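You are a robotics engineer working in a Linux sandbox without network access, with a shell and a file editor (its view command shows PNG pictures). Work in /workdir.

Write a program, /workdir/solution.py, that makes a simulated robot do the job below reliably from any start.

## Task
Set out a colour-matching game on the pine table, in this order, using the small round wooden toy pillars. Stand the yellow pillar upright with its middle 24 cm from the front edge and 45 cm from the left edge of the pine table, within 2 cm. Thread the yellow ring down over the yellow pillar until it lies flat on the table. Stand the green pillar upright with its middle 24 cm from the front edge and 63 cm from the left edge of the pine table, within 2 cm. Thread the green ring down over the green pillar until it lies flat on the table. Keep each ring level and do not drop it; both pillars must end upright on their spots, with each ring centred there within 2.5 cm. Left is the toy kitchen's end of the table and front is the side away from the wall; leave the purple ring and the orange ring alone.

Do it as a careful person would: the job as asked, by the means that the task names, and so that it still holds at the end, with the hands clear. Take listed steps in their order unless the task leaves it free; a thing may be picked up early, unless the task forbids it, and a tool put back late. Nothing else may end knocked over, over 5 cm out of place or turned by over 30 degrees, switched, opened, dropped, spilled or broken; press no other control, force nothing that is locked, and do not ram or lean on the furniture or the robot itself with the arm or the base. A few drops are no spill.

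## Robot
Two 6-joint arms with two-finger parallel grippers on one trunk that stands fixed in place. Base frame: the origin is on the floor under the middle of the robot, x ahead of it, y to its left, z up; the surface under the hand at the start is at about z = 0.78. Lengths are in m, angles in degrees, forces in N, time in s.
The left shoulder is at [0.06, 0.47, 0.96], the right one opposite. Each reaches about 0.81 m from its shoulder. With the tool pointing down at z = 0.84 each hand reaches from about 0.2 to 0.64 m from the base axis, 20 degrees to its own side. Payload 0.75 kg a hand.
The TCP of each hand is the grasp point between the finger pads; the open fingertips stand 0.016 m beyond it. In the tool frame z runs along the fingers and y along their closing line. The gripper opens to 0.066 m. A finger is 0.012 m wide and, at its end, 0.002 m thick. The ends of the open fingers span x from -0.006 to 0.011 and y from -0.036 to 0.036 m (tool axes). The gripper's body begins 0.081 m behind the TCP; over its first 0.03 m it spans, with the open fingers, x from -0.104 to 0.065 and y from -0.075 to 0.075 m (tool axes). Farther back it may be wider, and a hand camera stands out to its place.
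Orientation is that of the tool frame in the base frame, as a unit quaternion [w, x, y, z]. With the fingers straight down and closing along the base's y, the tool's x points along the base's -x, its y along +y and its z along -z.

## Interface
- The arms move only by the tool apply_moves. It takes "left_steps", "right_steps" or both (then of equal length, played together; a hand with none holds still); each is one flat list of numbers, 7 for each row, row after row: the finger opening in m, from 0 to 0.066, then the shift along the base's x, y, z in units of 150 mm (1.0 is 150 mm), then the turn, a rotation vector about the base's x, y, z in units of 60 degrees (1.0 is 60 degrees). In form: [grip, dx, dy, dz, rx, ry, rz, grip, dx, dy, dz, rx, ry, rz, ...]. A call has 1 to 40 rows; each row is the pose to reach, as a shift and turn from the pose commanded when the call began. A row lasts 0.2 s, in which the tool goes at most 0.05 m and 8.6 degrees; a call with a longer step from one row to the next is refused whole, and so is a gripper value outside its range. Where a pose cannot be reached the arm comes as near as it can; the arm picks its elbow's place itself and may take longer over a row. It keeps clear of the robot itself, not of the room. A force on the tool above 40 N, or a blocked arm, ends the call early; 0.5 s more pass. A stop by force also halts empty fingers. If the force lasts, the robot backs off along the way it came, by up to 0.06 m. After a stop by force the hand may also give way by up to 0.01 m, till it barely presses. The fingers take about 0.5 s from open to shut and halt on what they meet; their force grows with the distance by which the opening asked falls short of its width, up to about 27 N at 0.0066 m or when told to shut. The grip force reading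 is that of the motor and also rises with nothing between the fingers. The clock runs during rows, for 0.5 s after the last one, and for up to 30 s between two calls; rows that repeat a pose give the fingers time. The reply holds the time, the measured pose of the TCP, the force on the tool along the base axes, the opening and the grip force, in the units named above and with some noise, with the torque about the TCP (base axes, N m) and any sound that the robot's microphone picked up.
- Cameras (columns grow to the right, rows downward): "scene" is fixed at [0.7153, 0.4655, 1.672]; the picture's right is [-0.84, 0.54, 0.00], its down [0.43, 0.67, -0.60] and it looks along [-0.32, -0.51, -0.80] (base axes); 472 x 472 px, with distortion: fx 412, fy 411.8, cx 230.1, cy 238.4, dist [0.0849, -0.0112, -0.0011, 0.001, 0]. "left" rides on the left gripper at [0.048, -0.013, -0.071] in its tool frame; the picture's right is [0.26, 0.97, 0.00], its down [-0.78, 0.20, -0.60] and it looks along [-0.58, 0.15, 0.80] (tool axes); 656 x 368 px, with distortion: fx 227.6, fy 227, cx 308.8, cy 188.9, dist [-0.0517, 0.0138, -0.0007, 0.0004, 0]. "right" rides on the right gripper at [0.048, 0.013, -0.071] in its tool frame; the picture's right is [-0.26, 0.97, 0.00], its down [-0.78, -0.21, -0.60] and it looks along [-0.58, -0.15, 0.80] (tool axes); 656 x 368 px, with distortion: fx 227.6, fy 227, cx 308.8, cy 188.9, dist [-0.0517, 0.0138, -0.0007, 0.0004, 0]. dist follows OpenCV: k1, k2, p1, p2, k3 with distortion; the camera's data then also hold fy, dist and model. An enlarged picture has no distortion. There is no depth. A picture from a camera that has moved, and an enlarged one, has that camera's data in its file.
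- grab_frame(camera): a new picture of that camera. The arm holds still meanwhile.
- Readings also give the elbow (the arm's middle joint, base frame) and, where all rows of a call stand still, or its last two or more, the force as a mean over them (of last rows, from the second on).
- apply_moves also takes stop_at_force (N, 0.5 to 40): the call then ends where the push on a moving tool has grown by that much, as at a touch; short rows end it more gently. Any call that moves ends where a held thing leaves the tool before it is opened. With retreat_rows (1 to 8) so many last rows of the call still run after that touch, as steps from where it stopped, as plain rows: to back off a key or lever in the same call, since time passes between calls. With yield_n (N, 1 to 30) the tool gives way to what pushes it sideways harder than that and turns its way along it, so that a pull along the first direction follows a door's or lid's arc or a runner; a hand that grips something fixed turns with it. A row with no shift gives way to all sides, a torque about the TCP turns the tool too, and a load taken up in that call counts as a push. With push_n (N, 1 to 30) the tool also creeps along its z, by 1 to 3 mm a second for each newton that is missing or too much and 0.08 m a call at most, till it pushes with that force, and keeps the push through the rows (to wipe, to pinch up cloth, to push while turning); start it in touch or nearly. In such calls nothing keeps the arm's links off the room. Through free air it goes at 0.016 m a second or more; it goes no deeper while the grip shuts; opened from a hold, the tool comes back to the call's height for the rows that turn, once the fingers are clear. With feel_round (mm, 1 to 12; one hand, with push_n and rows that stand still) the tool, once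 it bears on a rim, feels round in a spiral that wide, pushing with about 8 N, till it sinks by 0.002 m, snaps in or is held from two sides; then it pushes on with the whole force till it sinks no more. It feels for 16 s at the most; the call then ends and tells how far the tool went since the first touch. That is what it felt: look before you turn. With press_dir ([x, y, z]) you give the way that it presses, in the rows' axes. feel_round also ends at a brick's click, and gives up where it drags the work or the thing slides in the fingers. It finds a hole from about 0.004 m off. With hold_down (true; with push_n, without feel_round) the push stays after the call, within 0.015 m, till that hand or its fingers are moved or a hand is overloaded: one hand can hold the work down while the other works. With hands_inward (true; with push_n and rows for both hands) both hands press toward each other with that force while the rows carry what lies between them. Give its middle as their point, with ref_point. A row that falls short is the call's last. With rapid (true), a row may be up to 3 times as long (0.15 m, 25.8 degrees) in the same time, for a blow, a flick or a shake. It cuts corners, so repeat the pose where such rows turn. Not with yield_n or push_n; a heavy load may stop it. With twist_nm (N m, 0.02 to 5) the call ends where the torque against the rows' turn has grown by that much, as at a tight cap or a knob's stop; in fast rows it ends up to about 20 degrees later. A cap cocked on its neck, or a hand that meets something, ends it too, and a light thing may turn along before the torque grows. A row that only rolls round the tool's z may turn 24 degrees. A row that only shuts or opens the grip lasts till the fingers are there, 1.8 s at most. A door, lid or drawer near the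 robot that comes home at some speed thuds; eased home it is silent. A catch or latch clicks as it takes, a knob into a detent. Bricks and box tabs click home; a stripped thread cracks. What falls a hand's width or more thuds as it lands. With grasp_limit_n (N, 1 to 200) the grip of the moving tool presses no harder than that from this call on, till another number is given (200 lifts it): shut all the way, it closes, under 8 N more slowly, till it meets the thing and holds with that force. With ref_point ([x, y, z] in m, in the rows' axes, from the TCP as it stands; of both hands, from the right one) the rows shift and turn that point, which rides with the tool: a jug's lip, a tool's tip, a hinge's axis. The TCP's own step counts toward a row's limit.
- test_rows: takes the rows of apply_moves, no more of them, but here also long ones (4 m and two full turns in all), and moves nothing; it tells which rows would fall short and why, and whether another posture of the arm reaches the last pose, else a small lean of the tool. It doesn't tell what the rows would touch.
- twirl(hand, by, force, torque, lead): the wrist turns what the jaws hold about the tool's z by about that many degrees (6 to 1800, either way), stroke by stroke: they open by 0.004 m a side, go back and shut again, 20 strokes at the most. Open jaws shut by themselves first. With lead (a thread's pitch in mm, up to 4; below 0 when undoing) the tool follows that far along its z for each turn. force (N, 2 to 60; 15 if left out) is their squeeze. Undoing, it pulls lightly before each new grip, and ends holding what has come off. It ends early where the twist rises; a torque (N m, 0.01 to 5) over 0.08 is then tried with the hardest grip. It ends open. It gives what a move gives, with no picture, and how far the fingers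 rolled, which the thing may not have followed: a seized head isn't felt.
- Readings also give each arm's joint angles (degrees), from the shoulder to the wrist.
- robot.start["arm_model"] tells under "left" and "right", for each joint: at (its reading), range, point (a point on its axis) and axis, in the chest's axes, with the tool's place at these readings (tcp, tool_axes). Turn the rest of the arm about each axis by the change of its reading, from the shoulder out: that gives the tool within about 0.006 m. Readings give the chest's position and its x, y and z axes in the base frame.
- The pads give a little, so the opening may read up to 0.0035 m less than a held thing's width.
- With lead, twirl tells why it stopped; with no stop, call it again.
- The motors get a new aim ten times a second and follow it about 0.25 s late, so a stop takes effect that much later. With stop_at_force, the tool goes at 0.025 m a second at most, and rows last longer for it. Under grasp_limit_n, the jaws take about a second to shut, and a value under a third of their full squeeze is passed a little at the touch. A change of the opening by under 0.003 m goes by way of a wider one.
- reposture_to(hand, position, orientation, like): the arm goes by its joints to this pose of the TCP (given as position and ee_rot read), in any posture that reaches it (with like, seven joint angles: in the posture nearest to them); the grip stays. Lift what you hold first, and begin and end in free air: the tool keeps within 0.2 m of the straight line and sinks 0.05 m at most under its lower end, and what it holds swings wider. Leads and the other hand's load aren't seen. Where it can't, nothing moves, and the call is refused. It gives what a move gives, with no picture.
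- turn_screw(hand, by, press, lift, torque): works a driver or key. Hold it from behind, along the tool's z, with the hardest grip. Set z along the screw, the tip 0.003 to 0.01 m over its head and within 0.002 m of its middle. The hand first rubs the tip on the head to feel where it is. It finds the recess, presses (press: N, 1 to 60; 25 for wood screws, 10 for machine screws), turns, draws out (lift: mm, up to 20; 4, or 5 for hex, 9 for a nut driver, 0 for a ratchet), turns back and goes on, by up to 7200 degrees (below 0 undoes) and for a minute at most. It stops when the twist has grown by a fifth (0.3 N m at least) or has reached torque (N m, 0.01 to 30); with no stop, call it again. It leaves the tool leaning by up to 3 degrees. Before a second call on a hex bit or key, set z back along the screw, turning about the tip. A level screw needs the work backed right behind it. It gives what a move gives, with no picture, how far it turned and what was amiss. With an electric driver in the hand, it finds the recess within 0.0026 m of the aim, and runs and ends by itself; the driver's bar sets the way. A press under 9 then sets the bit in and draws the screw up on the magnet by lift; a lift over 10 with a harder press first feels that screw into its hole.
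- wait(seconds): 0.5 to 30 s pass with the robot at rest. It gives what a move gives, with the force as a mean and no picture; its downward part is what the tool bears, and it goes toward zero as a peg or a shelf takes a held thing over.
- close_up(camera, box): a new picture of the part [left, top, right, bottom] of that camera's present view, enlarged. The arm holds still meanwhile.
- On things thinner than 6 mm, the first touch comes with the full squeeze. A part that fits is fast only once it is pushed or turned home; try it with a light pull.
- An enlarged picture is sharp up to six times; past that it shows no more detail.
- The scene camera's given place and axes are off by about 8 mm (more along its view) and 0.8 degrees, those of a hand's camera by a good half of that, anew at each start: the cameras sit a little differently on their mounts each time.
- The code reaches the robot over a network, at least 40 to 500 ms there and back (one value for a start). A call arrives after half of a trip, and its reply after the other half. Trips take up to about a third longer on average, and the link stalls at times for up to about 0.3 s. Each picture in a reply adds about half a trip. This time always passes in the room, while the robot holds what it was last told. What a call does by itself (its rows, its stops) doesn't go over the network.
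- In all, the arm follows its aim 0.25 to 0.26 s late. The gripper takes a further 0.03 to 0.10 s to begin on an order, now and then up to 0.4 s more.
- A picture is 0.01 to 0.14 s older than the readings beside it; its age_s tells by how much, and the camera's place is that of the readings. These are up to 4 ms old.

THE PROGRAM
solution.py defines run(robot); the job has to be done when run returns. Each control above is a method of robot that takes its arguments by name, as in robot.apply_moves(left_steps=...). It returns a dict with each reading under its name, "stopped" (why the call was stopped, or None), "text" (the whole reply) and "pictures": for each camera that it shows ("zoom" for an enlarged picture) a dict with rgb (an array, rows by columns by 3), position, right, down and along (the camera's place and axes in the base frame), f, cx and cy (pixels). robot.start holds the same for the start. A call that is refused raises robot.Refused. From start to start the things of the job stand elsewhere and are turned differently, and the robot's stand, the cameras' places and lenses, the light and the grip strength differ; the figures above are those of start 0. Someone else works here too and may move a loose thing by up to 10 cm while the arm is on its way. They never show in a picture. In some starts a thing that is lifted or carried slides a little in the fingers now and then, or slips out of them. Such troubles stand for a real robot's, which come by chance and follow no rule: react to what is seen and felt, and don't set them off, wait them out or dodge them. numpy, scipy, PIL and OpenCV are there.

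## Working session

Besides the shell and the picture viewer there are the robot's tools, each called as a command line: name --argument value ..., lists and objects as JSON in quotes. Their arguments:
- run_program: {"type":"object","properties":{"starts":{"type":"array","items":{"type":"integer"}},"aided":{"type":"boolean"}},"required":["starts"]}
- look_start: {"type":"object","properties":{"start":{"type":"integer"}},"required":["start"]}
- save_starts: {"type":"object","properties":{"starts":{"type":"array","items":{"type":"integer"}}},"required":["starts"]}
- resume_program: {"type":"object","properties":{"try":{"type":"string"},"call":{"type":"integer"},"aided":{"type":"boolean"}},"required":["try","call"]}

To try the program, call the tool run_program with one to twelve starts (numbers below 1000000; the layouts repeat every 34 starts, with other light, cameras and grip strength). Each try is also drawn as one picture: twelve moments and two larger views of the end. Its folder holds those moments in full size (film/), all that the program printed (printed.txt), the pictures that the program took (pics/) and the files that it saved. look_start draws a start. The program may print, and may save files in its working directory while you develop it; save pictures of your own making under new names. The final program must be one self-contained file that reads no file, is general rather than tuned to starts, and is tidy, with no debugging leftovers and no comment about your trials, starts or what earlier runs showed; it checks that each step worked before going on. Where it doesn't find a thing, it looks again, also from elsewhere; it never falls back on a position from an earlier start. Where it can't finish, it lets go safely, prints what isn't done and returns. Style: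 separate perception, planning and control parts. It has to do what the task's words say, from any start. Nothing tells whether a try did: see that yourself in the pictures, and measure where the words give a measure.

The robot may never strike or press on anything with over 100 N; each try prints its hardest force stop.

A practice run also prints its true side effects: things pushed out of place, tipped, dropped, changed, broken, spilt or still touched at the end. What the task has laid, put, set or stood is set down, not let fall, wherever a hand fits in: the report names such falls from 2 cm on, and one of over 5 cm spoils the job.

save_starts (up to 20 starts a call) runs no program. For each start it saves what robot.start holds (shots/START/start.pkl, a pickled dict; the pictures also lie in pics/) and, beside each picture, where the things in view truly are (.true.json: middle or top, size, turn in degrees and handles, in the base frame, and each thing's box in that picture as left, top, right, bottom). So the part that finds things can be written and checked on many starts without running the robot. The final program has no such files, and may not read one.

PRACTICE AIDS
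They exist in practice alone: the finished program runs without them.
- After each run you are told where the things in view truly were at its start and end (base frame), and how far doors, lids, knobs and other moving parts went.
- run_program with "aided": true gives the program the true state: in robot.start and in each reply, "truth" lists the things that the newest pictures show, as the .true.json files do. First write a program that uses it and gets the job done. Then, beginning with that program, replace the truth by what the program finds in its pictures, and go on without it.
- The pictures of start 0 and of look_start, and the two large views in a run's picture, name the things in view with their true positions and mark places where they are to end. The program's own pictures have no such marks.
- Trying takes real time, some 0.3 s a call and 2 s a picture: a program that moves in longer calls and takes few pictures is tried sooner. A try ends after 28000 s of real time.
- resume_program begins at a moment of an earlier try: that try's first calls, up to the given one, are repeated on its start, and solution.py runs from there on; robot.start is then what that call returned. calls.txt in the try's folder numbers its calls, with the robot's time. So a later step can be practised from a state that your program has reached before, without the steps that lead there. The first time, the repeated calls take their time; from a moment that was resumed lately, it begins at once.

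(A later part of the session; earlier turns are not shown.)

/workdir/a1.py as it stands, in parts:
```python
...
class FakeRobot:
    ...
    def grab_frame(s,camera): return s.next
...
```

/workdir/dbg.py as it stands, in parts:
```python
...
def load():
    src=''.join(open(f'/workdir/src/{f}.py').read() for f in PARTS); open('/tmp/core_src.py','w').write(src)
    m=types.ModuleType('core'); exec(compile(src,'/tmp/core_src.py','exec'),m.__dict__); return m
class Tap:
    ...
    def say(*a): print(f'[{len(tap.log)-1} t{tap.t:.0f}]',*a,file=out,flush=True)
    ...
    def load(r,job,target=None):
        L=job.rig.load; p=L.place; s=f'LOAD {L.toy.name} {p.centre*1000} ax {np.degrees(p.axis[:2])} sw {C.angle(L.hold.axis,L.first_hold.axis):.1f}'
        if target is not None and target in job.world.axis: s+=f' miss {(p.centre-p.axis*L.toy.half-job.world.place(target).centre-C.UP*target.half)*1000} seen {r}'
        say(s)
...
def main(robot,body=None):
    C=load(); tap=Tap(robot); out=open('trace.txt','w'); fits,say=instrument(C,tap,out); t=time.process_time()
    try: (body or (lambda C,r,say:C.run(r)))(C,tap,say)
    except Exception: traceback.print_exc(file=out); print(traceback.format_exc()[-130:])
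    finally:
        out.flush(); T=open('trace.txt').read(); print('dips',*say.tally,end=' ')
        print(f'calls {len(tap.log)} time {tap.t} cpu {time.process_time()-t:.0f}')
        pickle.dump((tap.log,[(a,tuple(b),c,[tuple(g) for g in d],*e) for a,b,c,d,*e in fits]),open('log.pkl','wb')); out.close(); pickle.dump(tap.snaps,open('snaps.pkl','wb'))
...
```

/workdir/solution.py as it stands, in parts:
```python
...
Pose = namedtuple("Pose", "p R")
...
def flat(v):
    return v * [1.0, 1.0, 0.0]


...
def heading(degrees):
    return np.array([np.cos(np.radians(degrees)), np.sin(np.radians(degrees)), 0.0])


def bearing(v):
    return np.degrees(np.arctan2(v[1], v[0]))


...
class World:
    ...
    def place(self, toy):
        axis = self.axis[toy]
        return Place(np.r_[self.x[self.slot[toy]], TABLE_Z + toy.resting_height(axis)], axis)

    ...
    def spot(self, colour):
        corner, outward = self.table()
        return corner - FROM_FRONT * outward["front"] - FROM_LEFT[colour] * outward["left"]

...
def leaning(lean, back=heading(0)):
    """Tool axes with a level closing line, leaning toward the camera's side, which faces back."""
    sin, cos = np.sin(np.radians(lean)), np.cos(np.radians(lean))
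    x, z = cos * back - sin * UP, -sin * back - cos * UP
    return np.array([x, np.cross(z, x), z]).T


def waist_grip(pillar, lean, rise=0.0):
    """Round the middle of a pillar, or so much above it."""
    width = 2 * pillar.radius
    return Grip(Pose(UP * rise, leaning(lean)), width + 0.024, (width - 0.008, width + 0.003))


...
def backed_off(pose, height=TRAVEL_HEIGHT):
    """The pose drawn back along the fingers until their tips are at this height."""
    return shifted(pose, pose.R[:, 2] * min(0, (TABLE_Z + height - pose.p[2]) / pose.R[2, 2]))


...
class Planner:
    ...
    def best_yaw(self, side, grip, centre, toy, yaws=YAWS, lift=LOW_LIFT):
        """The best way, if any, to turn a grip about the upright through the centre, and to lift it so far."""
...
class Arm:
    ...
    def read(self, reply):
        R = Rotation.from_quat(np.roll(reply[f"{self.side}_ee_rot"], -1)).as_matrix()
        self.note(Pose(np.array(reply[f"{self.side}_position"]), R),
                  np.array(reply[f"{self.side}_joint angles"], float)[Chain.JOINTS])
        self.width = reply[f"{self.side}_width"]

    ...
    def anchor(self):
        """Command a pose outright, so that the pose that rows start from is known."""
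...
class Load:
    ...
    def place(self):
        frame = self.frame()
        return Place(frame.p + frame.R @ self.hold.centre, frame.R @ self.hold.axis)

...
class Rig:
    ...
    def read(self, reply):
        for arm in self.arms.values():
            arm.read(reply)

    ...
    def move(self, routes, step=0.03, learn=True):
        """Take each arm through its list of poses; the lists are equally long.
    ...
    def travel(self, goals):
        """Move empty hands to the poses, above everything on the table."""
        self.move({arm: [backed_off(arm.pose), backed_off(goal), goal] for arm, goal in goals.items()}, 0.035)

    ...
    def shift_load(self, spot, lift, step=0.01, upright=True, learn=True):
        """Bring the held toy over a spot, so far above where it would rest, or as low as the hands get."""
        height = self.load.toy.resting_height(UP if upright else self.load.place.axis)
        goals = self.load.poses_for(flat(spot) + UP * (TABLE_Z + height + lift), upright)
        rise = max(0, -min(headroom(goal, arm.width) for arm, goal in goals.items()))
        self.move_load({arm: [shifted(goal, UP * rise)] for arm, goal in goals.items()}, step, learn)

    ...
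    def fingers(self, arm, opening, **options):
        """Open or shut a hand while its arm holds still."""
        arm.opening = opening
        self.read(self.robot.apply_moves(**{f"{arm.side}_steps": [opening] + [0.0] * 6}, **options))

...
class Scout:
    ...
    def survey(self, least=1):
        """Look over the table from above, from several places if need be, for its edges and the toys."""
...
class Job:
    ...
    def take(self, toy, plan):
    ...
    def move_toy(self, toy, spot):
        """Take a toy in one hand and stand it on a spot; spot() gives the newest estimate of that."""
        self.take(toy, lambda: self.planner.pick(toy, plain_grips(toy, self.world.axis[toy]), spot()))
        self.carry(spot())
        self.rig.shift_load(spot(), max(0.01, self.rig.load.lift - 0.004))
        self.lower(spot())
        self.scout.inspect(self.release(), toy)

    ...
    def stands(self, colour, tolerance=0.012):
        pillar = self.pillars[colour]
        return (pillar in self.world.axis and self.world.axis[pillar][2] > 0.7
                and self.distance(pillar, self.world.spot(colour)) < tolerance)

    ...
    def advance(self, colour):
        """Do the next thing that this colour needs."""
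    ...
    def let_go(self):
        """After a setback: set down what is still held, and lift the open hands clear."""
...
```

```bash
cd /workdir && cat > topple.py <<'EOF'
import sys; sys.path.insert(0,'/workdir')
import dbg,numpy as np
def body(C,tap,say):
    job=C.Job(tap)
    for a in job.arms.values(): a.anchor()
    job.scout.survey(3)
    seed=int(abs(tap.start['left_position'][0])*1e4+abs(tap.start['right_position'][1])*1e4); rng=np.random.default_rng(seed)
    pil=job.pillars['yellow']; arm=job.arms['left']
    # lay the pillar down beside its spot, at a random bearing
    job.move_toy(pil,lambda: job.world.spot('yellow')+[-.06,.05,0])
    c=job.world.place(pil).centre; d=C.heading(rng.uniform(-100,100)); R=C.leaning(0,C.heading(170))
    arm.opening=0.0
    p=C.flat(c)+C.UP*.833
    job.rig.travel({arm:C.Pose(p-d*.035,R)})
    job.rig.move({arm:[C.Pose(p+d*.018,R)]},.004,learn=False)
    job.rig.move({arm:[C.backed_off(arm.pose)]},.02,learn=False)
    tap.wait(seconds=3)
    print('pushed toward',round(C.bearing(d)),[(t['centre'],t['tilt']) for t in tap.grab_frame(camera='scene')['truth'] if t['name']=='toy pillar'])
    say('== TEST BEGINS')
    job.let_go()
    try:
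        for i in range(5):
            try:
                job.scout.survey(1)
                if job.stands('yellow'): print('STANDS'); break
                job.advance('yellow')
            except C.Setback as s: print('Setback',s); job.let_go()
    finally: pass
def run(robot): dbg.main(robot,body)
EOF
cp topple.py solution.py
```

```text
(no output)
```

run_program --starts '[0,7,5,13]' --aided true

```text
start 0: the program ran to its end; ended at 99 s after 70 calls; force stops 0; side effects: none; picture: runs/045_start0/film.png
truly, at the start (base frame, m): toy pillar middle [0.379, 0.08, 0.81], turned 107.0 degrees; pine table top [0.47, -0.245, 0.78], turned -90.0 degrees; stacking ring middle [0.391, 0.235, 0.793], turned 44.0 degrees; toy pillar middle [0.396, 0.027, 0.81], turned -36.0 degrees; stacking ring middle [0.368, -0.092, 0.793], turned 45.0 degrees; letter block X middle [0.486, -0.35, 0.799], turned -90.0 degrees; letter block V middle [0.555, -0.333, 0.799], turned -90.0 degrees; letter block W middle [0.386, -0.43, 0.799], turned -90.0 degrees; board book middle [0.646, -0.3, 0.788], turned -90.0 degrees; letter block Y middle [0.506, -0.43, 0.799], turned -90.0 degrees
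truly, at the end (base frame, m): toy pillar middle [0.476, 0.116, 0.81], turned 94.0 degrees; pine table top [0.47, -0.245, 0.78], turned -90.0 degrees; stacking ring middle [0.391, 0.235, 0.793], turned 44.0 degrees; toy pillar middle [0.396, 0.027, 0.81], turned -36.0 degrees; stacking ring middle [0.368, -0.092, 0.793], turned 45.0 degrees; letter block X middle [0.486, -0.35, 0.799], turned -90.0 degrees; letter block V middle [0.555, -0.333, 0.799], turned -90.0 degrees; letter block W middle [0.386, -0.43, 0.799], turned -90.0 degrees; letter block Y middle [0.506, -0.43, 0.799], turned -90.0 degrees; board book middle [0.646, -0.3, 0.788], turned -90.0 degrees
pushed toward 36 [([0.446, 0.185, 0.81], 0), ([0.396, 0.027, 0.81], 0)]
STANDS
dips calls 71 time 98.3 cpu 14

start 7: the program ran to its end; ended at 108 s after 76 calls; force stops 0; side effects: none; picture: runs/045_start7/film.png
truly, at the start (base frame, m): toy pillar middle [0.267, 0.12, 0.81], turned 143.0 degrees; pine table top [0.42, -0.245, 0.78], turned -90.0 degrees; stacking ring middle [0.276, 0.359, 0.793], turned 46.0 degrees; toy pillar middle [0.28, 0.027, 0.81], turned 157.0 degrees; stacking ring middle [0.339, -0.262, 0.793], turned 87.0 degrees; toy car middle [0.629, 0.46, 0.802], turned -60.0 degrees; toy van middle [0.691, 0.341, 0.802], turned -110.0 degrees; stacking ring middle [0.689, 0.445, 0.813], turned -79.0 degrees; letter block X middle [0.37, -0.379, 0.799], turned -90.0 degrees; letter block V middle [0.44, -0.361, 0.799], turned -90.0 degrees
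truly, at the end (base frame, m): toy pillar middle [0.428, 0.121, 0.81], turned 132.0 degrees; pine table top [0.42, -0.245, 0.78], turned -90.0 degrees; stacking ring middle [0.276, 0.359, 0.793], turned 46.0 degrees; toy pillar middle [0.28, 0.027, 0.81], turned 157.0 degrees; stacking ring middle [0.339, -0.262, 0.793], turned 87.0 degrees; letter block X middle [0.37, -0.379, 0.799], turned -90.0 degrees; letter block W middle [0.27, -0.459, 0.799], turned -90.0 degrees; letter block V middle [0.44, -0.361, 0.799], turned -90.0 degrees; letter block Y middle [0.39, -0.459, 0.799], turned -90.0 degrees; board book middle [0.53, -0.329, 0.788], turned -90.0 degrees; board book middle [0.31, -0.589, 0.788], turned -84.0 degrees
pushed toward 31 [([0.4, 0.189, 0.81], 0), ([0.28, 0.027, 0.81], 0)]
STANDS
dips calls 77 time 107.5 cpu 12

start 5: the program ran to its end; ended at 101 s after 71 calls; force stops 0; side effects: none; picture: runs/045_start5/film.png
truly, at the start (base frame, m): toy pillar middle [0.4, 0.019, 0.81], turned 68.0 degrees; pine table top [0.47, -0.295, 0.78], turned -90.0 degrees; stacking ring middle [0.277, 0.223, 0.793], turned -11.0 degrees; toy pillar middle [0.406, -0.046, 0.81], turned 145.0 degrees; stacking ring middle [0.48, -0.237, 0.793], turned 103.0 degrees; letter block X middle [0.486, -0.4, 0.799], turned -90.0 degrees; letter block V middle [0.556, -0.383, 0.799], turned -90.0 degrees; letter block W middle [0.386, -0.48, 0.799], turned -90.0 degrees; letter block Y middle [0.506, -0.48, 0.799], turned -90.0 degrees; board book middle [0.646, -0.35, 0.788], turned -90.0 degrees
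truly, at the end (base frame, m): toy pillar middle [0.475, 0.07, 0.81], turned 79.0 degrees; pine table top [0.47, -0.295, 0.78], turned -90.0 degrees; stacking ring middle [0.277, 0.223, 0.793], turned -11.0 degrees; toy pillar middle [0.406, -0.046, 0.81], turned 145.0 degrees; stacking ring middle [0.48, -0.237, 0.793], turned 103.0 degrees; letter block X middle [0.486, -0.4, 0.799], turned -90.0 degrees
pushed toward -61 [([0.433, 0.085, 0.81], 0), ([0.406, -0.046, 0.81], 0)]
STANDS
dips calls 72 time 100.7 cpu 13

start 13: the program ran to its end; ended at 120 s after 79 calls; force stops 0; side effects: none; picture: runs/045_start13/film.png
truly, at the start (base frame, m): toy pillar middle [0.295, 0.106, 0.81], turned 116.0 degrees; pine table top [0.42, -0.245, 0.78], turned -90.0 degrees; stacking ring middle [0.424, 0.214, 0.793], turned -99.0 degrees; toy pillar middle [0.314, -0.003, 0.81], turned 157.0 degrees; stacking ring middle [0.294, -0.189, 0.793], turned 152.0 degrees; letter block X middle [0.397, -0.35, 0.799], turned -90.0 degrees; letter block V middle [0.467, -0.333, 0.799], turned -90.0 degrees; board book middle [0.557, -0.3, 0.788], turned -90.0 degrees; letter block W middle [0.297, -0.43, 0.799], turned -90.0 degrees; letter block Y middle [0.417, -0.43, 0.799], turned -90.0 degrees; letter block I middle [0.729, -0.105, 0.803], turned -92.0 degrees; letter block E middle [0.729, -0.047, 0.803], turned -95.0 degrees; letter block M middle [0.729, -0.159, 0.803], turned -90.0 degrees; letter block A middle [0.729, 0.014, 0.803], turned -87.0 degrees; letter block R middle [0.729, -0.218, 0.803], turned -96.0 degrees
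truly, at the end (base frame, m): toy pillar middle [0.429, 0.118, 0.81], turned 145.0 degrees; pine table top [0.42, -0.245, 0.78], turned -90.0 degrees; stacking ring middle [0.424, 0.214, 0.793], turned -99.0 degrees; toy pillar middle [0.314, -0.003, 0.81], turned 157.0 degrees; stacking ring middle [0.294, -0.189, 0.793], turned 152.0 degrees; letter block X middle [0.397, -0.35, 0.799], turned -90.0 degrees; letter block V middle [0.467, -0.333, 0.799], turned -90.0 degrees; board book middle [0.557, -0.3, 0.788], turned -90.0 degrees; letter block Y middle [0.417, -0.43, 0.799], turned -90.0 degrees; letter block W middle [0.297, -0.43, 0.799], turned -90.0 degrees; toy car middle [0.629, 0.46, 0.802], turned -60.0 degrees
pushed toward -90 [([0.365, 0.133, 0.81], 0), ([0.314, -0.003, 0.81], 0)]
STANDS
dips calls 80 time 119.8 cpu 21
```

```bash
cd /workdir && python - <<'EOF'
s=open('topple.py').read()
i=s.index("    job.move_toy(pil"); j=s.index("    tap.wait(seconds=3)")
s=s[:i]+'''    spot=job.world.spot('yellow')+[-.08,.06,0]
    job.take(pil,lambda: [job.planner.best_yaw('left',C.waist_grip(pil,35),job.world.place(pil).centre,pil)])
    job.rig.shift_load(spot,.03)
    p=C.flat(spot)+C.UP*.84; d=C.heading(150+rng.uniform(-50,50))
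    job.rig.move({arm:[C.Pose(p,C.leaning(35,d)),C.Pose(p,C.leaning(-25,d)),C.Pose(p-C.UP*.029,C.leaning(-25,d))]},.01,learn=False)
    job.rig.load=None; job.rig.fingers(arm,.045)
    job.rig.move({arm:[C.backed_off(arm.pose)]},.02,learn=False)
'''+s[j:]
open('topple.py','w').write(s)
EOF
cp topple.py solution.py
```

```text
(no output)
```

run_program --starts '[0,7,13]' --aided true

```text
start 0: the program ran to its end; ended at 267 s after 171 calls; force stops 0; side effects: toy pillar tipped; picture: runs/046_start0/film.png
truly, at the start (base frame, m): toy pillar middle [0.379, 0.08, 0.81], turned 107.0 degrees; pine table top [0.47, -0.245, 0.78], turned -90.0 degrees; stacking ring middle [0.391, 0.235, 0.793], turned 44.0 degrees; toy pillar middle [0.396, 0.027, 0.81], turned -36.0 degrees; stacking ring middle [0.368, -0.092, 0.793], turned 45.0 degrees; letter block X middle [0.486, -0.35, 0.799], turned -90.0 degrees; letter block V middle [0.555, -0.333, 0.799], turned -90.0 degrees; letter block W middle [0.386, -0.43, 0.799], turned -90.0 degrees; board book middle [0.646, -0.3, 0.788], turned -90.0 degrees; letter block Y middle [0.506, -0.43, 0.799], turned -90.0 degrees
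truly, at the end (base frame, m): toy pillar middle [0.408, 0.171, 0.795], turned -102.0 degrees; pine table top [0.47, -0.245, 0.78], turned -90.0 degrees; stacking ring middle [0.384, 0.263, 0.793], turned 60.0 degrees; toy pillar middle [0.396, 0.027, 0.81], turned -36.0 degrees; stacking ring middle [0.368, -0.092, 0.793], turned 45.0 degrees; letter block W middle [0.386, -0.43, 0.799], turned -90.0 degrees; letter block X middle [0.486, -0.35, 0.799], turned -90.0 degrees; letter block Y middle [0.506, -0.43, 0.799], turned -90.0 degrees; board book middle [0.426, -0.56, 0.788], turned -84.0 degrees; letter block V middle [0.555, -0.333, 0.799], turned -90.0 degrees; wax crayon middle [0.6, -0.52, 0.786], turned -87.0 degrees; wax crayon middle [0.59, -0.55, 0.786], turned -92.0 degrees; wax crayon middle [0.58, -0.58, 0.786], turned -83.0 degrees; wax crayon middle [0.57, -0.61, 0.786], turned -87.0 degrees; wax crayon middle [0.56, -0.64, 0.786], turned -87.0 degrees; board book middle [0.646, -0.3, 0.788], turned -90.0 degrees
pushed toward 168 [([0.404, 0.176, 0.795], 90), ([0.396, 0.027, 0.81], 0)]
Setback the left arm cannot reach
Setback the left arm cannot reach
dips calls 172 time 267.1 cpu 31

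start 7: the program ran to its end; ended at 212 s after 122 calls; force stops 0; side effects: toy pillar tipped; picture: runs/046_start7/film.png
truly, at the start (base frame, m): toy pillar middle [0.267, 0.12, 0.81], turned 143.0 degrees; pine table top [0.42, -0.245, 0.78], turned -90.0 degrees; stacking ring middle [0.276, 0.359, 0.793], turned 46.0 degrees; toy pillar middle [0.28, 0.027, 0.81], turned 157.0 degrees; stacking ring middle [0.339, -0.262, 0.793], turned 87.0 degrees; toy car middle [0.629, 0.46, 0.802], turned -60.0 degrees; toy van middle [0.691, 0.341, 0.802], turned -110.0 degrees; stacking ring middle [0.689, 0.445, 0.813], turned -79.0 degrees; letter block X middle [0.37, -0.379, 0.799], turned -90.0 degrees; letter block V middle [0.44, -0.361, 0.799], turned -90.0 degrees
truly, at the end (base frame, m): toy pillar middle [0.425, 0.123, 0.81], turned 111.0 degrees; pine table top [0.42, -0.245, 0.78], turned -90.0 degrees; stacking ring middle [0.276, 0.359, 0.793], turned 46.0 degrees; toy pillar middle [0.28, 0.027, 0.81], turned 157.0 degrees; stacking ring middle [0.339, -0.262, 0.793], turned 87.0 degrees; letter block X middle [0.37, -0.379, 0.799], turned -90.0 degrees; letter block W middle [0.27, -0.459, 0.799], turned -90.0 degrees; letter block V middle [0.44, -0.361, 0.799], turned -90.0 degrees; letter block Y middle [0.39, -0.459, 0.799], turned -90.0 degrees; board book middle [0.53, -0.329, 0.788], turned -90.0 degrees; board book middle [0.31, -0.589, 0.788], turned -84.0 degrees
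pushed toward 166 [([0.362, 0.191, 0.795], 90), ([0.28, 0.027, 0.81], 0)]
Setback the left arm cannot reach
Setback the left arm cannot reach
Setback the yellow pillar is not where it was
STANDS
dips calls 123 time 212.1 cpu 22

start 13: the program ran to its end; ended at 25 s after 22 calls; force stops 0; side effects: none; picture: runs/046_start13/film.png
truly, at the start (base frame, m): toy pillar middle [0.295, 0.106, 0.81], turned 116.0 degrees; pine table top [0.42, -0.245, 0.78], turned -90.0 degrees; stacking ring middle [0.424, 0.214, 0.793], turned -99.0 degrees; toy pillar middle [0.314, -0.003, 0.81], turned 157.0 degrees; stacking ring middle [0.294, -0.189, 0.793], turned 152.0 degrees; letter block X middle [0.397, -0.35, 0.799], turned -90.0 degrees; letter block V middle [0.467, -0.333, 0.799], turned -90.0 degrees; board book middle [0.557, -0.3, 0.788], turned -90.0 degrees; letter block W middle [0.297, -0.43, 0.799], turned -90.0 degrees; letter block Y middle [0.417, -0.43, 0.799], turned -90.0 degrees; letter block I middle [0.729, -0.105, 0.803], turned -92.0 degrees; letter block E middle [0.729, -0.047, 0.803], turned -95.0 degrees; letter block M middle [0.729, -0.159, 0.803], turned -90.0 degrees; letter block A middle [0.729, 0.014, 0.803], turned -87.0 degrees; letter block R middle [0.729, -0.218, 0.803], turned -96.0 degrees
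truly, at the end (base frame, m): toy pillar middle [0.295, 0.106, 0.81], turned 116.0 degrees; pine table top [0.42, -0.245, 0.78], turned -90.0 degrees; stacking ring middle [0.424, 0.214, 0.793], turned -99.0 degrees; toy pillar middle [0.314, -0.003, 0.81], turned 157.0 degrees; stacking ring middle [0.294, -0.189, 0.793], turned 152.0 degrees; letter block W middle [0.297, -0.43, 0.799], turned -90.0 degrees; letter block X middle [0.397, -0.35, 0.799], turned -90.0 degrees; letter block Y middle [0.417, -0.43, 0.799], turned -90.0 degrees; letter block V middle [0.467, -0.333, 0.799], turned -90.0 degrees; board book middle [0.337, -0.56, 0.788], turned -84.0 degrees; board book middle [0.557, -0.3, 0.788], turned -90.0 degrees; wax crayon middle [0.55, -0.52, 0.786], turned -87.0 degrees; wax crayon middle [0.54, -0.55, 0.786], turned -92.0 degrees; wax crayon middle [0.53, -0.58, 0.786], turned -83.0 degrees; wax crayon middle [0.52, -0.61, 0.786], turned -87.0 degrees; wax crayon middle [0.51, -0.64, 0.786], turned -87.0 degrees
ine 1362, in inspect
    raise Setback(f"the {toy.name} is not where it was")
core.Setback: the yellow pillar is not where it was

dips calls 23 time 24.7 cpu 5
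```

```bash
cd /workdir; cp good_044.py solution.py; awk '/TEST BEGINS/{f=1} f' runs/046_start0/trace.txt | grep -v "see \(green\|yellow ring\)\|edge" | cut -c1-190 | head -75
```

```text
[33 t51] == TEST BEGINS
[33 t51] == let_go
[35 t54] move l [435.5 175.8 870. ] e [ 1.3 -0.5  2.8] r 0.4 w 44.5 F [-2  1 -2] | r [ 298.3 -399.  1001.6] e [0.  0.  0.1] r 0.0 w 65.9 F [ 1  0 -1]
[35 t54] == survey
[36 t57] move l [ 375.1  295.7 1091.5] e [ 1.2 -1.1  0.1] r 0.3 w 65.5 F [13 -9  7] | r [ 381.9 -142.8 1090.9] e [-0.5  1.9 -1.5] r 0.2 w 65.9 F [-12 -14 -11]
[38 t57]    search left yellow pillar
[38 t57]    seek yellow pillar [418.3 182.1 802.8] ax [ 3.7 11.4] hue 0.83 sh 0.44 err [14.  6.  8.] true tilt 90
[39 t57]    see yellow pillar [420.9 178.2 792.3] ax [ 6.2 14.1] hue 0.83 sh 0.28 sup 69/101/149 sd [1.7 1.7 5.4] d [  2.6  -3.9 -10.5] err [17.  2. -3.] true tilt 90
[39 t57]    seek yellow pillar [410.9 181.7 797.1] ax [-55.8  13. ] hue 0.95 sh 0.88 err [7. 6. 2.] true tilt 90
[39 t57]    seek yellow pillar [411.4 181.4 796. ] ax [ 56.  -11.9] hue 0.95 sh 0.81 err [7. 5. 1.] true tilt 90
[39 t57]    seek yellow pillar [411.2 184.5 797.5] ax [-53.   21.5] hue 0.94 sh 0.39 err [7. 8. 3.] true tilt 90
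[40 t57]    see yellow pillar [410.3 183.4 799.6] ax [-55.7  13.4] hue 1.00 sh 0.75 sup 107/117/122 sd [1.3 1.4 4.2] d [-0.6  1.7  2.5] err [6. 7. 5.] true tilt 90
[40 t57]    put yellow pillar
[40 t57]    see yellow pillar [410.5 183.1 796.9] ax [-55.8  12.9] hue 0.95 sh 0.88 sup 113/122/122 sd [1.4 1.5 4.5] d [-1.7  1.3  2. ] err [7. 7. 2.] true tilt 90
[40 t57]    see yellow pillar [411.  178.  798.2] ax [-55.9  12.8] hue 0.90 sh 0.79 sup 96/112/116 sd [0.9 2.2 2.5] d [-0.7 -4.   3.3] err [7. 2. 3.] true tilt 90
[40 t57] == take yellow pillar
[40 t57] SETBACK no hand can move the yellow pillar
[40 t57] == make_way yellow pillar
[40 t57] == move_aside yellow pillar
[40 t57] == move_aside yellow ring
[40 t57] == take yellow ring
[41 t68] move l [372.7 233.1 870. ] e [-2.2  0.  -1.1] r 0.5 w 34.7 F [0 1 6] | r [ 300.  -399.6 1000. ] e [-0.6 -0.   0.3] r 0.2 w 65.9 F [10  4  5]
[42 t68]    see yellow pillar [411.3 181.9 794.6] ax [-56.   12.3] hue 0.95 sh 0.82 sup 97/110/112 sd [1.4 1.5 2.6] d [ 0.  -0.  -0.3] err [ 7.  6. -0.] true tilt 90
[43 t71] move l [374.5 229.7 821. ] e [-0.1 -2.8  0.6] r 0.3 w 34.7 F [ 2 -1  6]
[45 t73] move l [375.7 227.6 793. ] e [-0.2  0.5 -0.4] r 0.3 w 34.7 F [ 1 -2  6]
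[47 t75] fingers left 0.0183 4.5
[48 t76] fingers left 0.0175 20.2
[49 t78] move l [375.8 228.4 804.8] e [ 1.8 -0.  -0. ] r 0.3 w 17.5 F [  0   0 -11]
[50 t78] LOAD yellow ring [397.7 239.4 804.9] ax [-0.4 -0.3] sw 0.3
[50 t78] == carry
[51 t81] move l [409.  256.4 838.8] e [-0.2  1.7  0.3] r 0.2 w 17.5 F [-12   6   1]
[52 t82] move l [409.  256.4 835. ] e [0.4 1.5 0.2] r 0.3 w 17.5 F [-4  4  4]
[52 t82] == lower
[53 t85] move l [409.1 256.4 819.3] e [0.  0.6 0.6] r 0.2 w 17.5 F [ 3 -1  6]
[54 t85] LOAD yellow ring [429.2 268.1 820.2] ax [-0.1 -0.1] sw 0.4
[55 t87] move l [409.  256.4 803.9] e [-0.   0.1 -0.7] r 0.4 w 17.5 F [ 3 -2  6]
[56 t87] LOAD yellow ring [429.3 267.4 803.6] ax [-0.  -0.1] sw 0.4
[57 t89] move l [409.  256.5 797.8] e [-0.   0.1 -0.2] r 0.2 w 17.5 F [ 1 -2  6]
[58 t89] LOAD yellow ring [429.  267.7 797.6] ax [-0.  -0.1] sw 0.4
[59 t91] move l [409.  256.5 789.7] e [ 0.2 -0.3  2.1] r 0.3 w 17.5 F [ 0 -1 11]
[59 t91] == release
[59 t91]    put yellow ring
[60 t92] fingers left 0.0347 0.0
[61 t94] move l [406.5 259.1 821.4] e [ 0.2 -1.5  0.9] r 0.2 w 34.7 F [  0   0 -10]
[62 t96] move l [404.5 261.4 870. ] e [ 0.2 -0.9  0.3] r 0.1 w 34.7 F [  0  -1 -11]
[63 t96] == survey
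[64 t100] move l [ 375.1  295.7 1091.5] e [-1.  -2.1 -0.1] r 0.4 w 65.5 F [ 2  0 -9] | r [ 381.9 -142.8 1090.9] e [ 0.2 -0.4  0.3] r 0.3 w 65.9 F [-10 -14 -11]
[66 t100]    see yellow pillar [411.  183.  798.1] ax [-55.7  13.3] hue 1.00 sh 0.82 sup 107/117/122 sd [1.7 1.6 4.9] d [0.1 0.9 3.2] err [7. 7. 3.] true tilt 90
[66 t100]    see yellow pillar [409.7 177.8 799.5] ax [-56.   12.2] hue 1.00 sh 0.87 sup 106/112/116 sd [0.9 2.3 2.6] d [-1.2 -4.3  4.6] err [6. 2. 4.] true tilt 90
[66 t100] == take yellow pillar
[66 t100] SETBACK no hand can move the yellow pillar
[66 t100] == make_way yellow pillar
[66 t100] == move_aside yellow pillar
[66 t100] == move_aside yellow ring
[66 t100] == take yellow ring
[67 t105] move l [404.2 260.3 870. ] e [-1.9  1.6 -1.5] r 0.3 w 34.7 F [-1  0  5] | r [ 300.  -399.6 1000. ] e [0.2 0.  0.7] r 0.2 w 65.9 F [8 4 1]
[68 t105]    see yellow pillar [410.4 183.7 796.4] ax [-55.8  12.9] hue 0.90 sh 0.92 sup 58/60/61 sd [1.  2.  2.5] d [-0.5  1.3  1.5] err [6. 8. 1.] true tilt 90
[69 t108] move l [406.4 256.7 821. ] e [ 1.4 -0.8 -0.8] r 0.2 w 34.7 F [ 3 -1  6]
[71 t110] move l [407.8 254.6 793. ] e [ 1.7 -0.4 -0. ] r 0.1 w 34.7 F [ 2 -2  7]
[72 t111] move l [407.8 254.6 793. ] e [ 0.3  0.3 -0.7] r 0.1 w 34.7 F [13 -7 -6]
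[74 t114] fingers left 0.0183 3.8
[75 t115] fingers left 0.0175 19.6
[76 t117] move l [407.9 254.9 805.3] e [-0.6  0.5  1.4] r 0.1 w 17.5 F [  1  -1 -10]
[77 t117] LOAD yellow ring [427.4 266.7 806.7] ax [-0.3  0.1] sw 0.3
[77 t117] == carry
[78 t120] move l [308.7 139.4 839.1] e [ 0.2 -0.2  0.3] r 0.1 w 17.5 F [-9 14  0]
[79 t122] move l [308.7 139.4 835.4] e [ 0.3 -0.1  1.1] r 0.2 w 17.5 F [ 3 -2  5]
[79 t122] == lower
[80 t124] move l [308.7 139.3 820.5] e [-0.3  0.  -0.6] r 0.1 w 17.5 F [ 1 -2  6]
[81 t124] LOAD yellow ring [324.9 155.6 819.8] ax [ 0. -0.] sw 0.3
[82 t127] move l [308.7 139.3 803.9] e [-0.7  0.5 -0.6] r 0.2 w 17.5 F [ 0 -1  6]
[83 t127] LOAD yellow ring [324.7 155.8 803.2] ax [0. 0.] sw 0.4
[84 t129] move l [308.7 139.4 798. ] e [ 0.1  1.  -1.2] r 0.5 w 17.5 F [-6  8  4]
[85 t129] LOAD yellow ring [325.2 156.5 796.9] ax [ 0.4 -0.2] sw 0.4
[86 t131] move l [308.6 139.4 790. ] e [ 1.4 -0.3  3.3] r 0.3 w 17.5 F [ 2  0 11]
```

```bash
cd /workdir && awk '/TEST BEGINS/{f=1} f' runs/046_start7/trace.txt | grep "==\|SETBACK\|LOAD\|move\|fingers" | cut -c1-170 | head -70; tail -22 runs/046_start13/trace.txt | head -12 | cut -c1-190
```

```text
[41 t56] == TEST BEGINS
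[41 t56] == let_go
[43 t59] move l [377.7 177.7 871. ] e [-0.   0.   0.1] r 0.0 w 45.3 F [ 6 -5  0] | r [ 298.8 -401.8  999.9] e [0. 0. 0.] r 0.0 w 66.0 F [4 2 2]
[43 t59] == survey
[44 t62] move l [ 280.2  134.  1070.5] e [ 0.7 -0.6  2.7] r 0.4 w 66.0 F [ 0  2 -9] | r [ 277.5 -282.4 1081.6] e [-0.2 -0.5 -1.7] r 0.2 w 66.0 F [-9 -7 -9]
[48 t62] == take yellow pillar
[50 t80] move l [311.3 202.8 870. ] e [-0.5 -1.1  0.1] r 0.3 w 54.1 F [  5 -12  -3] | r [ 300.  -399.5 1000. ] e [ 0.9 -0.1 -1.1] r 0.1 w 66.0 F [11  4  4]
[52 t83] move l [340.9 195.9 824.8] e [-0.5  1.7 -1. ] r 0.2 w 54.1 F [-7  9  4]
[54 t85] move l [361.1 191.3 794.9] e [-1.2  1.7 -1.4] r 0.4 w 54.1 F [-7  9  4]
[55 t87] move l [361.1 191.3 794.9] e [ 0.  -0.3  0.1] r 0.4 w 54.1 F [-2  6 -3]
[57 t90] fingers left 0.029 5.5
[58 t90] fingers left 0.0283 22.1
[59 t92] move l [362.3 187.7 810.1] e [ 0.2  0.4 -0.3] r 0.2 w 28.3 F [ 0  1 -8]
[60 t92] LOAD yellow pillar [360.9 189.  806. ] ax [-56.   12.1] sw 1.1
[60 t92] == carry
[60 t92] SETBACK the left arm cannot reach
[60 t92] == let_go
[61 t94] == lower
[62 t96] move l [362.8 187.7 803.2] e [-0.3  1.2 -1.3] r 0.2 w 28.3 F [ 0 -2  5]
[63 t96] LOAD yellow pillar [361.  190.1 798.3] ax [-56.   12.2] sw 1.0
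[64 t98] move l [362.8 187.6 795.2] e [0.1 0.3 1.9] r 0.4 w 28.3 F [-8  9  9]
[64 t98] == release
[65 t100] fingers left 0.0534 0.0
[66 t102] move l [343.1 192.4 826.3] e [-1.   1.5 -1.4] r 0.3 w 53.4 F [ 8 -9 -6]
[67 t104] move l [311.3 201.  870. ] e [0.5 0.6 1.4] r 0.1 w 53.4 F [  8 -11  -6]
[68 t106] move l [311.8 201.6 871.4] e [-0.3  0.2 -0.1] r 0.1 w 53.4 F [ 0  1 -3] | r [ 300.2 -400.3  999.2] e [0.4 0.2 0.1] r 0.2 w 66.0 F [-2 -1 -3]
[68 t106] == survey
[70 t115] move l [ 280.2  134.  1070.5] e [-0.7  0.3 -1. ] r 0.3 w 66.0 F [ 1 -2 -5] | r [ 277.5 -282.4 1081.6] e [ 0.9 -0.2  0.4] r 0.2 w 66.0 F [-8 -8 -8]
[72 t115] == take yellow pillar
[74 t126] move l [310.6 198.9 870. ] e [ 1.1 -2.6  1.1] r 0.5 w 54.1 F [  4 -12  -3] | r [ 300.  -399.5 1000. ] e [ 0.6  0.5 -0.5] r 0.3 w 66.0 F [9 3 1]
[76 t129] move l [340.8 192.6 824.8] e [-0.3  0.7 -0.2] r 0.2 w 54.1 F [-6  8  5]
[78 t131] move l [361.4 188.4 794.9] e [ 0.1  0.3 -0.8] r 0.3 w 54.1 F [-9  8  4]
[80 t134] fingers left 0.029 6.6
[81 t135] fingers left 0.0283 21.4
[82 t137] move l [362.7 186.3 807.1] e [-0.9  0.3 -0.5] r 0.3 w 28.3 F [ 0  1 -9]
[83 t137] LOAD yellow pillar [361.  187.2 806. ] ax [-56.1  11.4] sw 2.4
[83 t137] == carry
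[83 t137] SETBACK the left arm cannot reach
[83 t137] == let_go
[84 t139] == lower
[85 t140] move l [362.1 186.2 800.2] e [-0.   0.2  0.3] r 0.3 w 28.3 F [ 0 -3  5]
[86 t140] LOAD yellow pillar [361.6 187.2 799.6] ax [-56.1  11.4] sw 2.2
[87 t142] move l [362.1 186.3 792.2] e [ 1.  -0.3  2. ] r 0.3 w 28.3 F [-8  9  9]
[87 t142] == release
[88 t144] fingers left 0.0534 0.1
[89 t146] move l [342.5 190.3 824.6] e [-0.2  0.   0.1] r 0.2 w 53.4 F [ 7 -9 -8]
[90 t148] move l [311.5 197.1 870. ] e [-0.7 -0.8 -0.3] r 0.2 w 53.4 F [  7 -11  -6]
[91 t150] move l [310.6 196.3 870. ] e [0.1 0.2 0.1] r 0.2 w 53.4 F [ 4 -8 -6] | r [ 300.2 -399.1 1000.2] e [-0.  0. -0.] r 0.0 w 66.0 F [5 1 2]
[91 t150] == survey
[93 t159] move l [ 280.2  134.  1070.5] e [0.5 1.1 0.9] r 0.4 w 66.0 F [ 3 -6 -2] | r [ 277.5 -282.4 1081.6] e [-0.8  0.3  1.1] r 0.2 w 66.0 F [-8 -6 -9]
[95 t159] == take yellow pillar
[97 t170] move l [310.8 196.2 870. ] e [ 0.1 -1.3  1. ] r 0.2 w 54.1 F [  4 -12  -4] | r [ 300.  -399.5 1000. ] e [-0.2  1.7  0.2] r 0.2 w 66.0 F [10  5  4]
[99 t173] move l [341.3 190.3 824.8] e [-0.6 -0.1  0.5] r 0.2 w 54.1 F [-7  8  5]
[101 t175] move l [361.1 186.3 794.9] e [-0.5  0.6 -0.8] r 0.3 w 54.1 F [-7  8  6]
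[103 t177] move l [361.  186.7 794.9] e [ 0.1 -0.5  0. ] r 0.5 w 54.1 F [-6  8  6]
[105 t180] fingers left 0.029 5.0
[106 t181] fingers left 0.0283 21.1
[107 t183] move l [362.6 186.3 808.1] e [ 0.7 -0.5  0.3] r 0.2 w 28.3 F [-1  2 -9]
[108 t183] LOAD yellow pillar [362.8 186.3 806.3] ax [-56.1  11.4] sw 1.3
[108 t183] == carry
[109 t192] move l [425.8 125.  822.7] e [-4.   1.2 -2.1] r 0.8 w 28.3 F [15 -5 -9]
[110 t194] move l [425.9 125.  820.7] e [ 1.5  0.5 -1.8] r 0.6 w 28.3 F [-15   6   4]
[110 t194] == lower
[111 t196] move l [425.8 125.  807.7] e [ 0.4 -0.1  6.2] r 0.4 w 28.3 F [-4  3 12]
[112 t197] move l [425.8 125.  807.7] e [ 1.2 -0.9  6.2] r 0.6 w 28.3 F [ 1  2 10]
[112 t197] == release
[113 t198] fingers left 0.0534 0.1
[114 t200] move l [433.9 159.8 833. ] e [-1.3  0.2 -1.1] r 0.3 w 53.4 F [ 13  -6 -10]
[115 t203] move l [444. 215. 870.] e [-0.5  1.4 -0.6] r 0.4 w 53.4 F [-3 -2 -9]
[117 t203] SETBACK the yellow pillar is not where it was
[22 t25]    search left yellow pillar
[22 t25] SETBACK the yellow pillar is not where it was
Traceback (most recent call last):
  File "/workdir/dbg.py", line 81, in main
    try: (body or (lambda C,r,say:C.run(r)))(C,tap,say)
         ~~~~~~~~~~~~~~~~~~~~~~~~~~~~~~~~~~~^^^^^^^^^^^
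  File "solution.py", line 11, in body
    job.take(pil,lambda: [job.planner.best_yaw('left',C.waist_grip(pil,35),job.world.place(pil).centre,pil)])
    ~~~~~~~~^^^^^^^^^^^^^^^^^^^^^^^^^^^^^^^^^^^^^^^^^^^^^^^^^^^^^^^^^^^^^^^^^^^^^^^^^^^^^^^^^^^^^^^^^^^^^^^^^
  File "/workdir/dbg.py", line 27, in g
    r=f(*a,**k)
  File "/workdir/dbg.py", line 27, in g
```

```bash
cd /workdir && grep -n "" runs/046_start13/trace.txt | awk -F: '$1>38' | cut -c1-200 | head -24; ls runs/046_start13/pics | tail -6; python - <<'EOF'
import pickle,cv2,numpy as np
log,fits=pickle.load(open('runs/046_start13/log.pkl','rb'))
ims=[cv2.resize(list(rep['pictures'].values())[0]['rgb'][...,::-1],(656,368)) for n,(name,k,rep) in enumerate(log) if n>=19 and name in('grab_frame','close_up')]
print([(n,name) for n,(name,k,rep) in enumerate(log) if n>=17])
while len(ims)%2: ims.append(ims[0]*0)
cv2.imwrite('view/m.png',np.vstack([np.hstack(ims[i:i+2]) for i in range(0,len(ims),2)]))
EOF
```

```text
39:[15 t16] move l [ 375.7  294.9 1092.8] e [-0.  -0.4 -1.4] r 0.3 w 66.1 F [-10   7  -8] | r [ 371.8 -146.8 1098. ] e [-0.1  1.  -0.7] r 0.2 w 66.1 F [14 17 10]
40:[17 t16]    see yellow ring [431.7 222.2 795.3] ax [0.6 0.3] hue 1.00 sh 0.58 sup 153/184/236 sd [1.1 0.8 3.3] d [0.8 1.5 2.3] err [8. 8. 2.] true tilt 0
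41:[17 t16]    see yellow ring [429.1 214.  798.7] ax [ 0.4 -0.3] hue 1.00 sh 0.62 sup 162/183/228 sd [1.2 3.9 3.9] d [-2.1 -6.2  5.7] err [5. 0. 6.] true tilt 0
42:[17 t16] == take yellow pillar
43:[18 t22] move l [309.8 150.  870. ] e [ 0.3  0.4 -0.9] r 0.1 w 54.0 F [-9  6  2] | r [ 300.  -399.6 1000. ] e [-1.1  0.5 -0.5] r 0.2 w 66.1 F [13  6  4]
44:[19 t22]    see yellow pillar [296.2 105.3 813.6] ax [0.2 2.2] hue 0.16 sh 0.62 sup 102/117/149 sd [0.6 2.8 2.3] d [-2.8 -4.1  3.6] err [ 1. -1.  4.] true tilt 0
45:[19 t22]    see green pillar [318.3   6.6 811.4] ax [-1.  -0.5] hue 0.56 sh 0.91 sup 101/102/110 sd [0.3 3.2 1.6] d [1.8 8.6 1.4] err [ 4. 10.  1.] true tilt 0
46:[19 t22]    put green pillar
47:[19 t22]    REJECTED
48:[20 t25] move l [305.7 138.6 855. ] e [ 0.6 -1.2 -0.9] r 0.4 w 54.0 F [-11   8   3]
49:[21 t25]    see yellow pillar [298.6 112.2 812.5] ax [-0.5 -1.8] hue 0.20 sh 0.96 sup 120/122/122 sd [0.4 1.9 1.4] d [1.1 4.  2.5] err [4. 6. 3.] true tilt 0
50:[21 t25]    put yellow pillar
51:[21 t25]    REJECTED
52:[22 t25]    search left yellow pillar
53:[22 t25] SETBACK the yellow pillar is not where it was
54:Traceback (most recent call last):
55:  File "/workdir/dbg.py", line 81, in main
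56:    try: (body or (lambda C,r,say:C.run(r)))(C,tap,say)
57:         ~~~~~~~~~~~~~~~~~~~~~~~~~~~~~~~~~~~^^^^^^^^^^^
58:  File "solution.py", line 11, in body
59:    job.take(pil,lambda: [job.planner.best_yaw('left',C.waist_grip(pil,35),job.world.place(pil).centre,pil)])
60:    ~~~~~~~~^^^^^^^^^^^^^^^^^^^^^^^^^^^^^^^^^^^^^^^^^^^^^^^^^^^^^^^^^^^^^^^^^^^^^^^^^^^^^^^^^^^^^^^^^^^^^^^^^
61:  File "/workdir/dbg.py", line 27, in g
62:    r=f(*a,**k)
022_left.json
022_left.png
024_zoom.json
024_zoom.png
025_left.json
025_left.png
[(17, 'grab_frame'), (18, 'apply_moves'), (19, 'grab_frame'), (20, 'apply_moves'), (21, 'close_up'), (22, 'grab_frame')]
```

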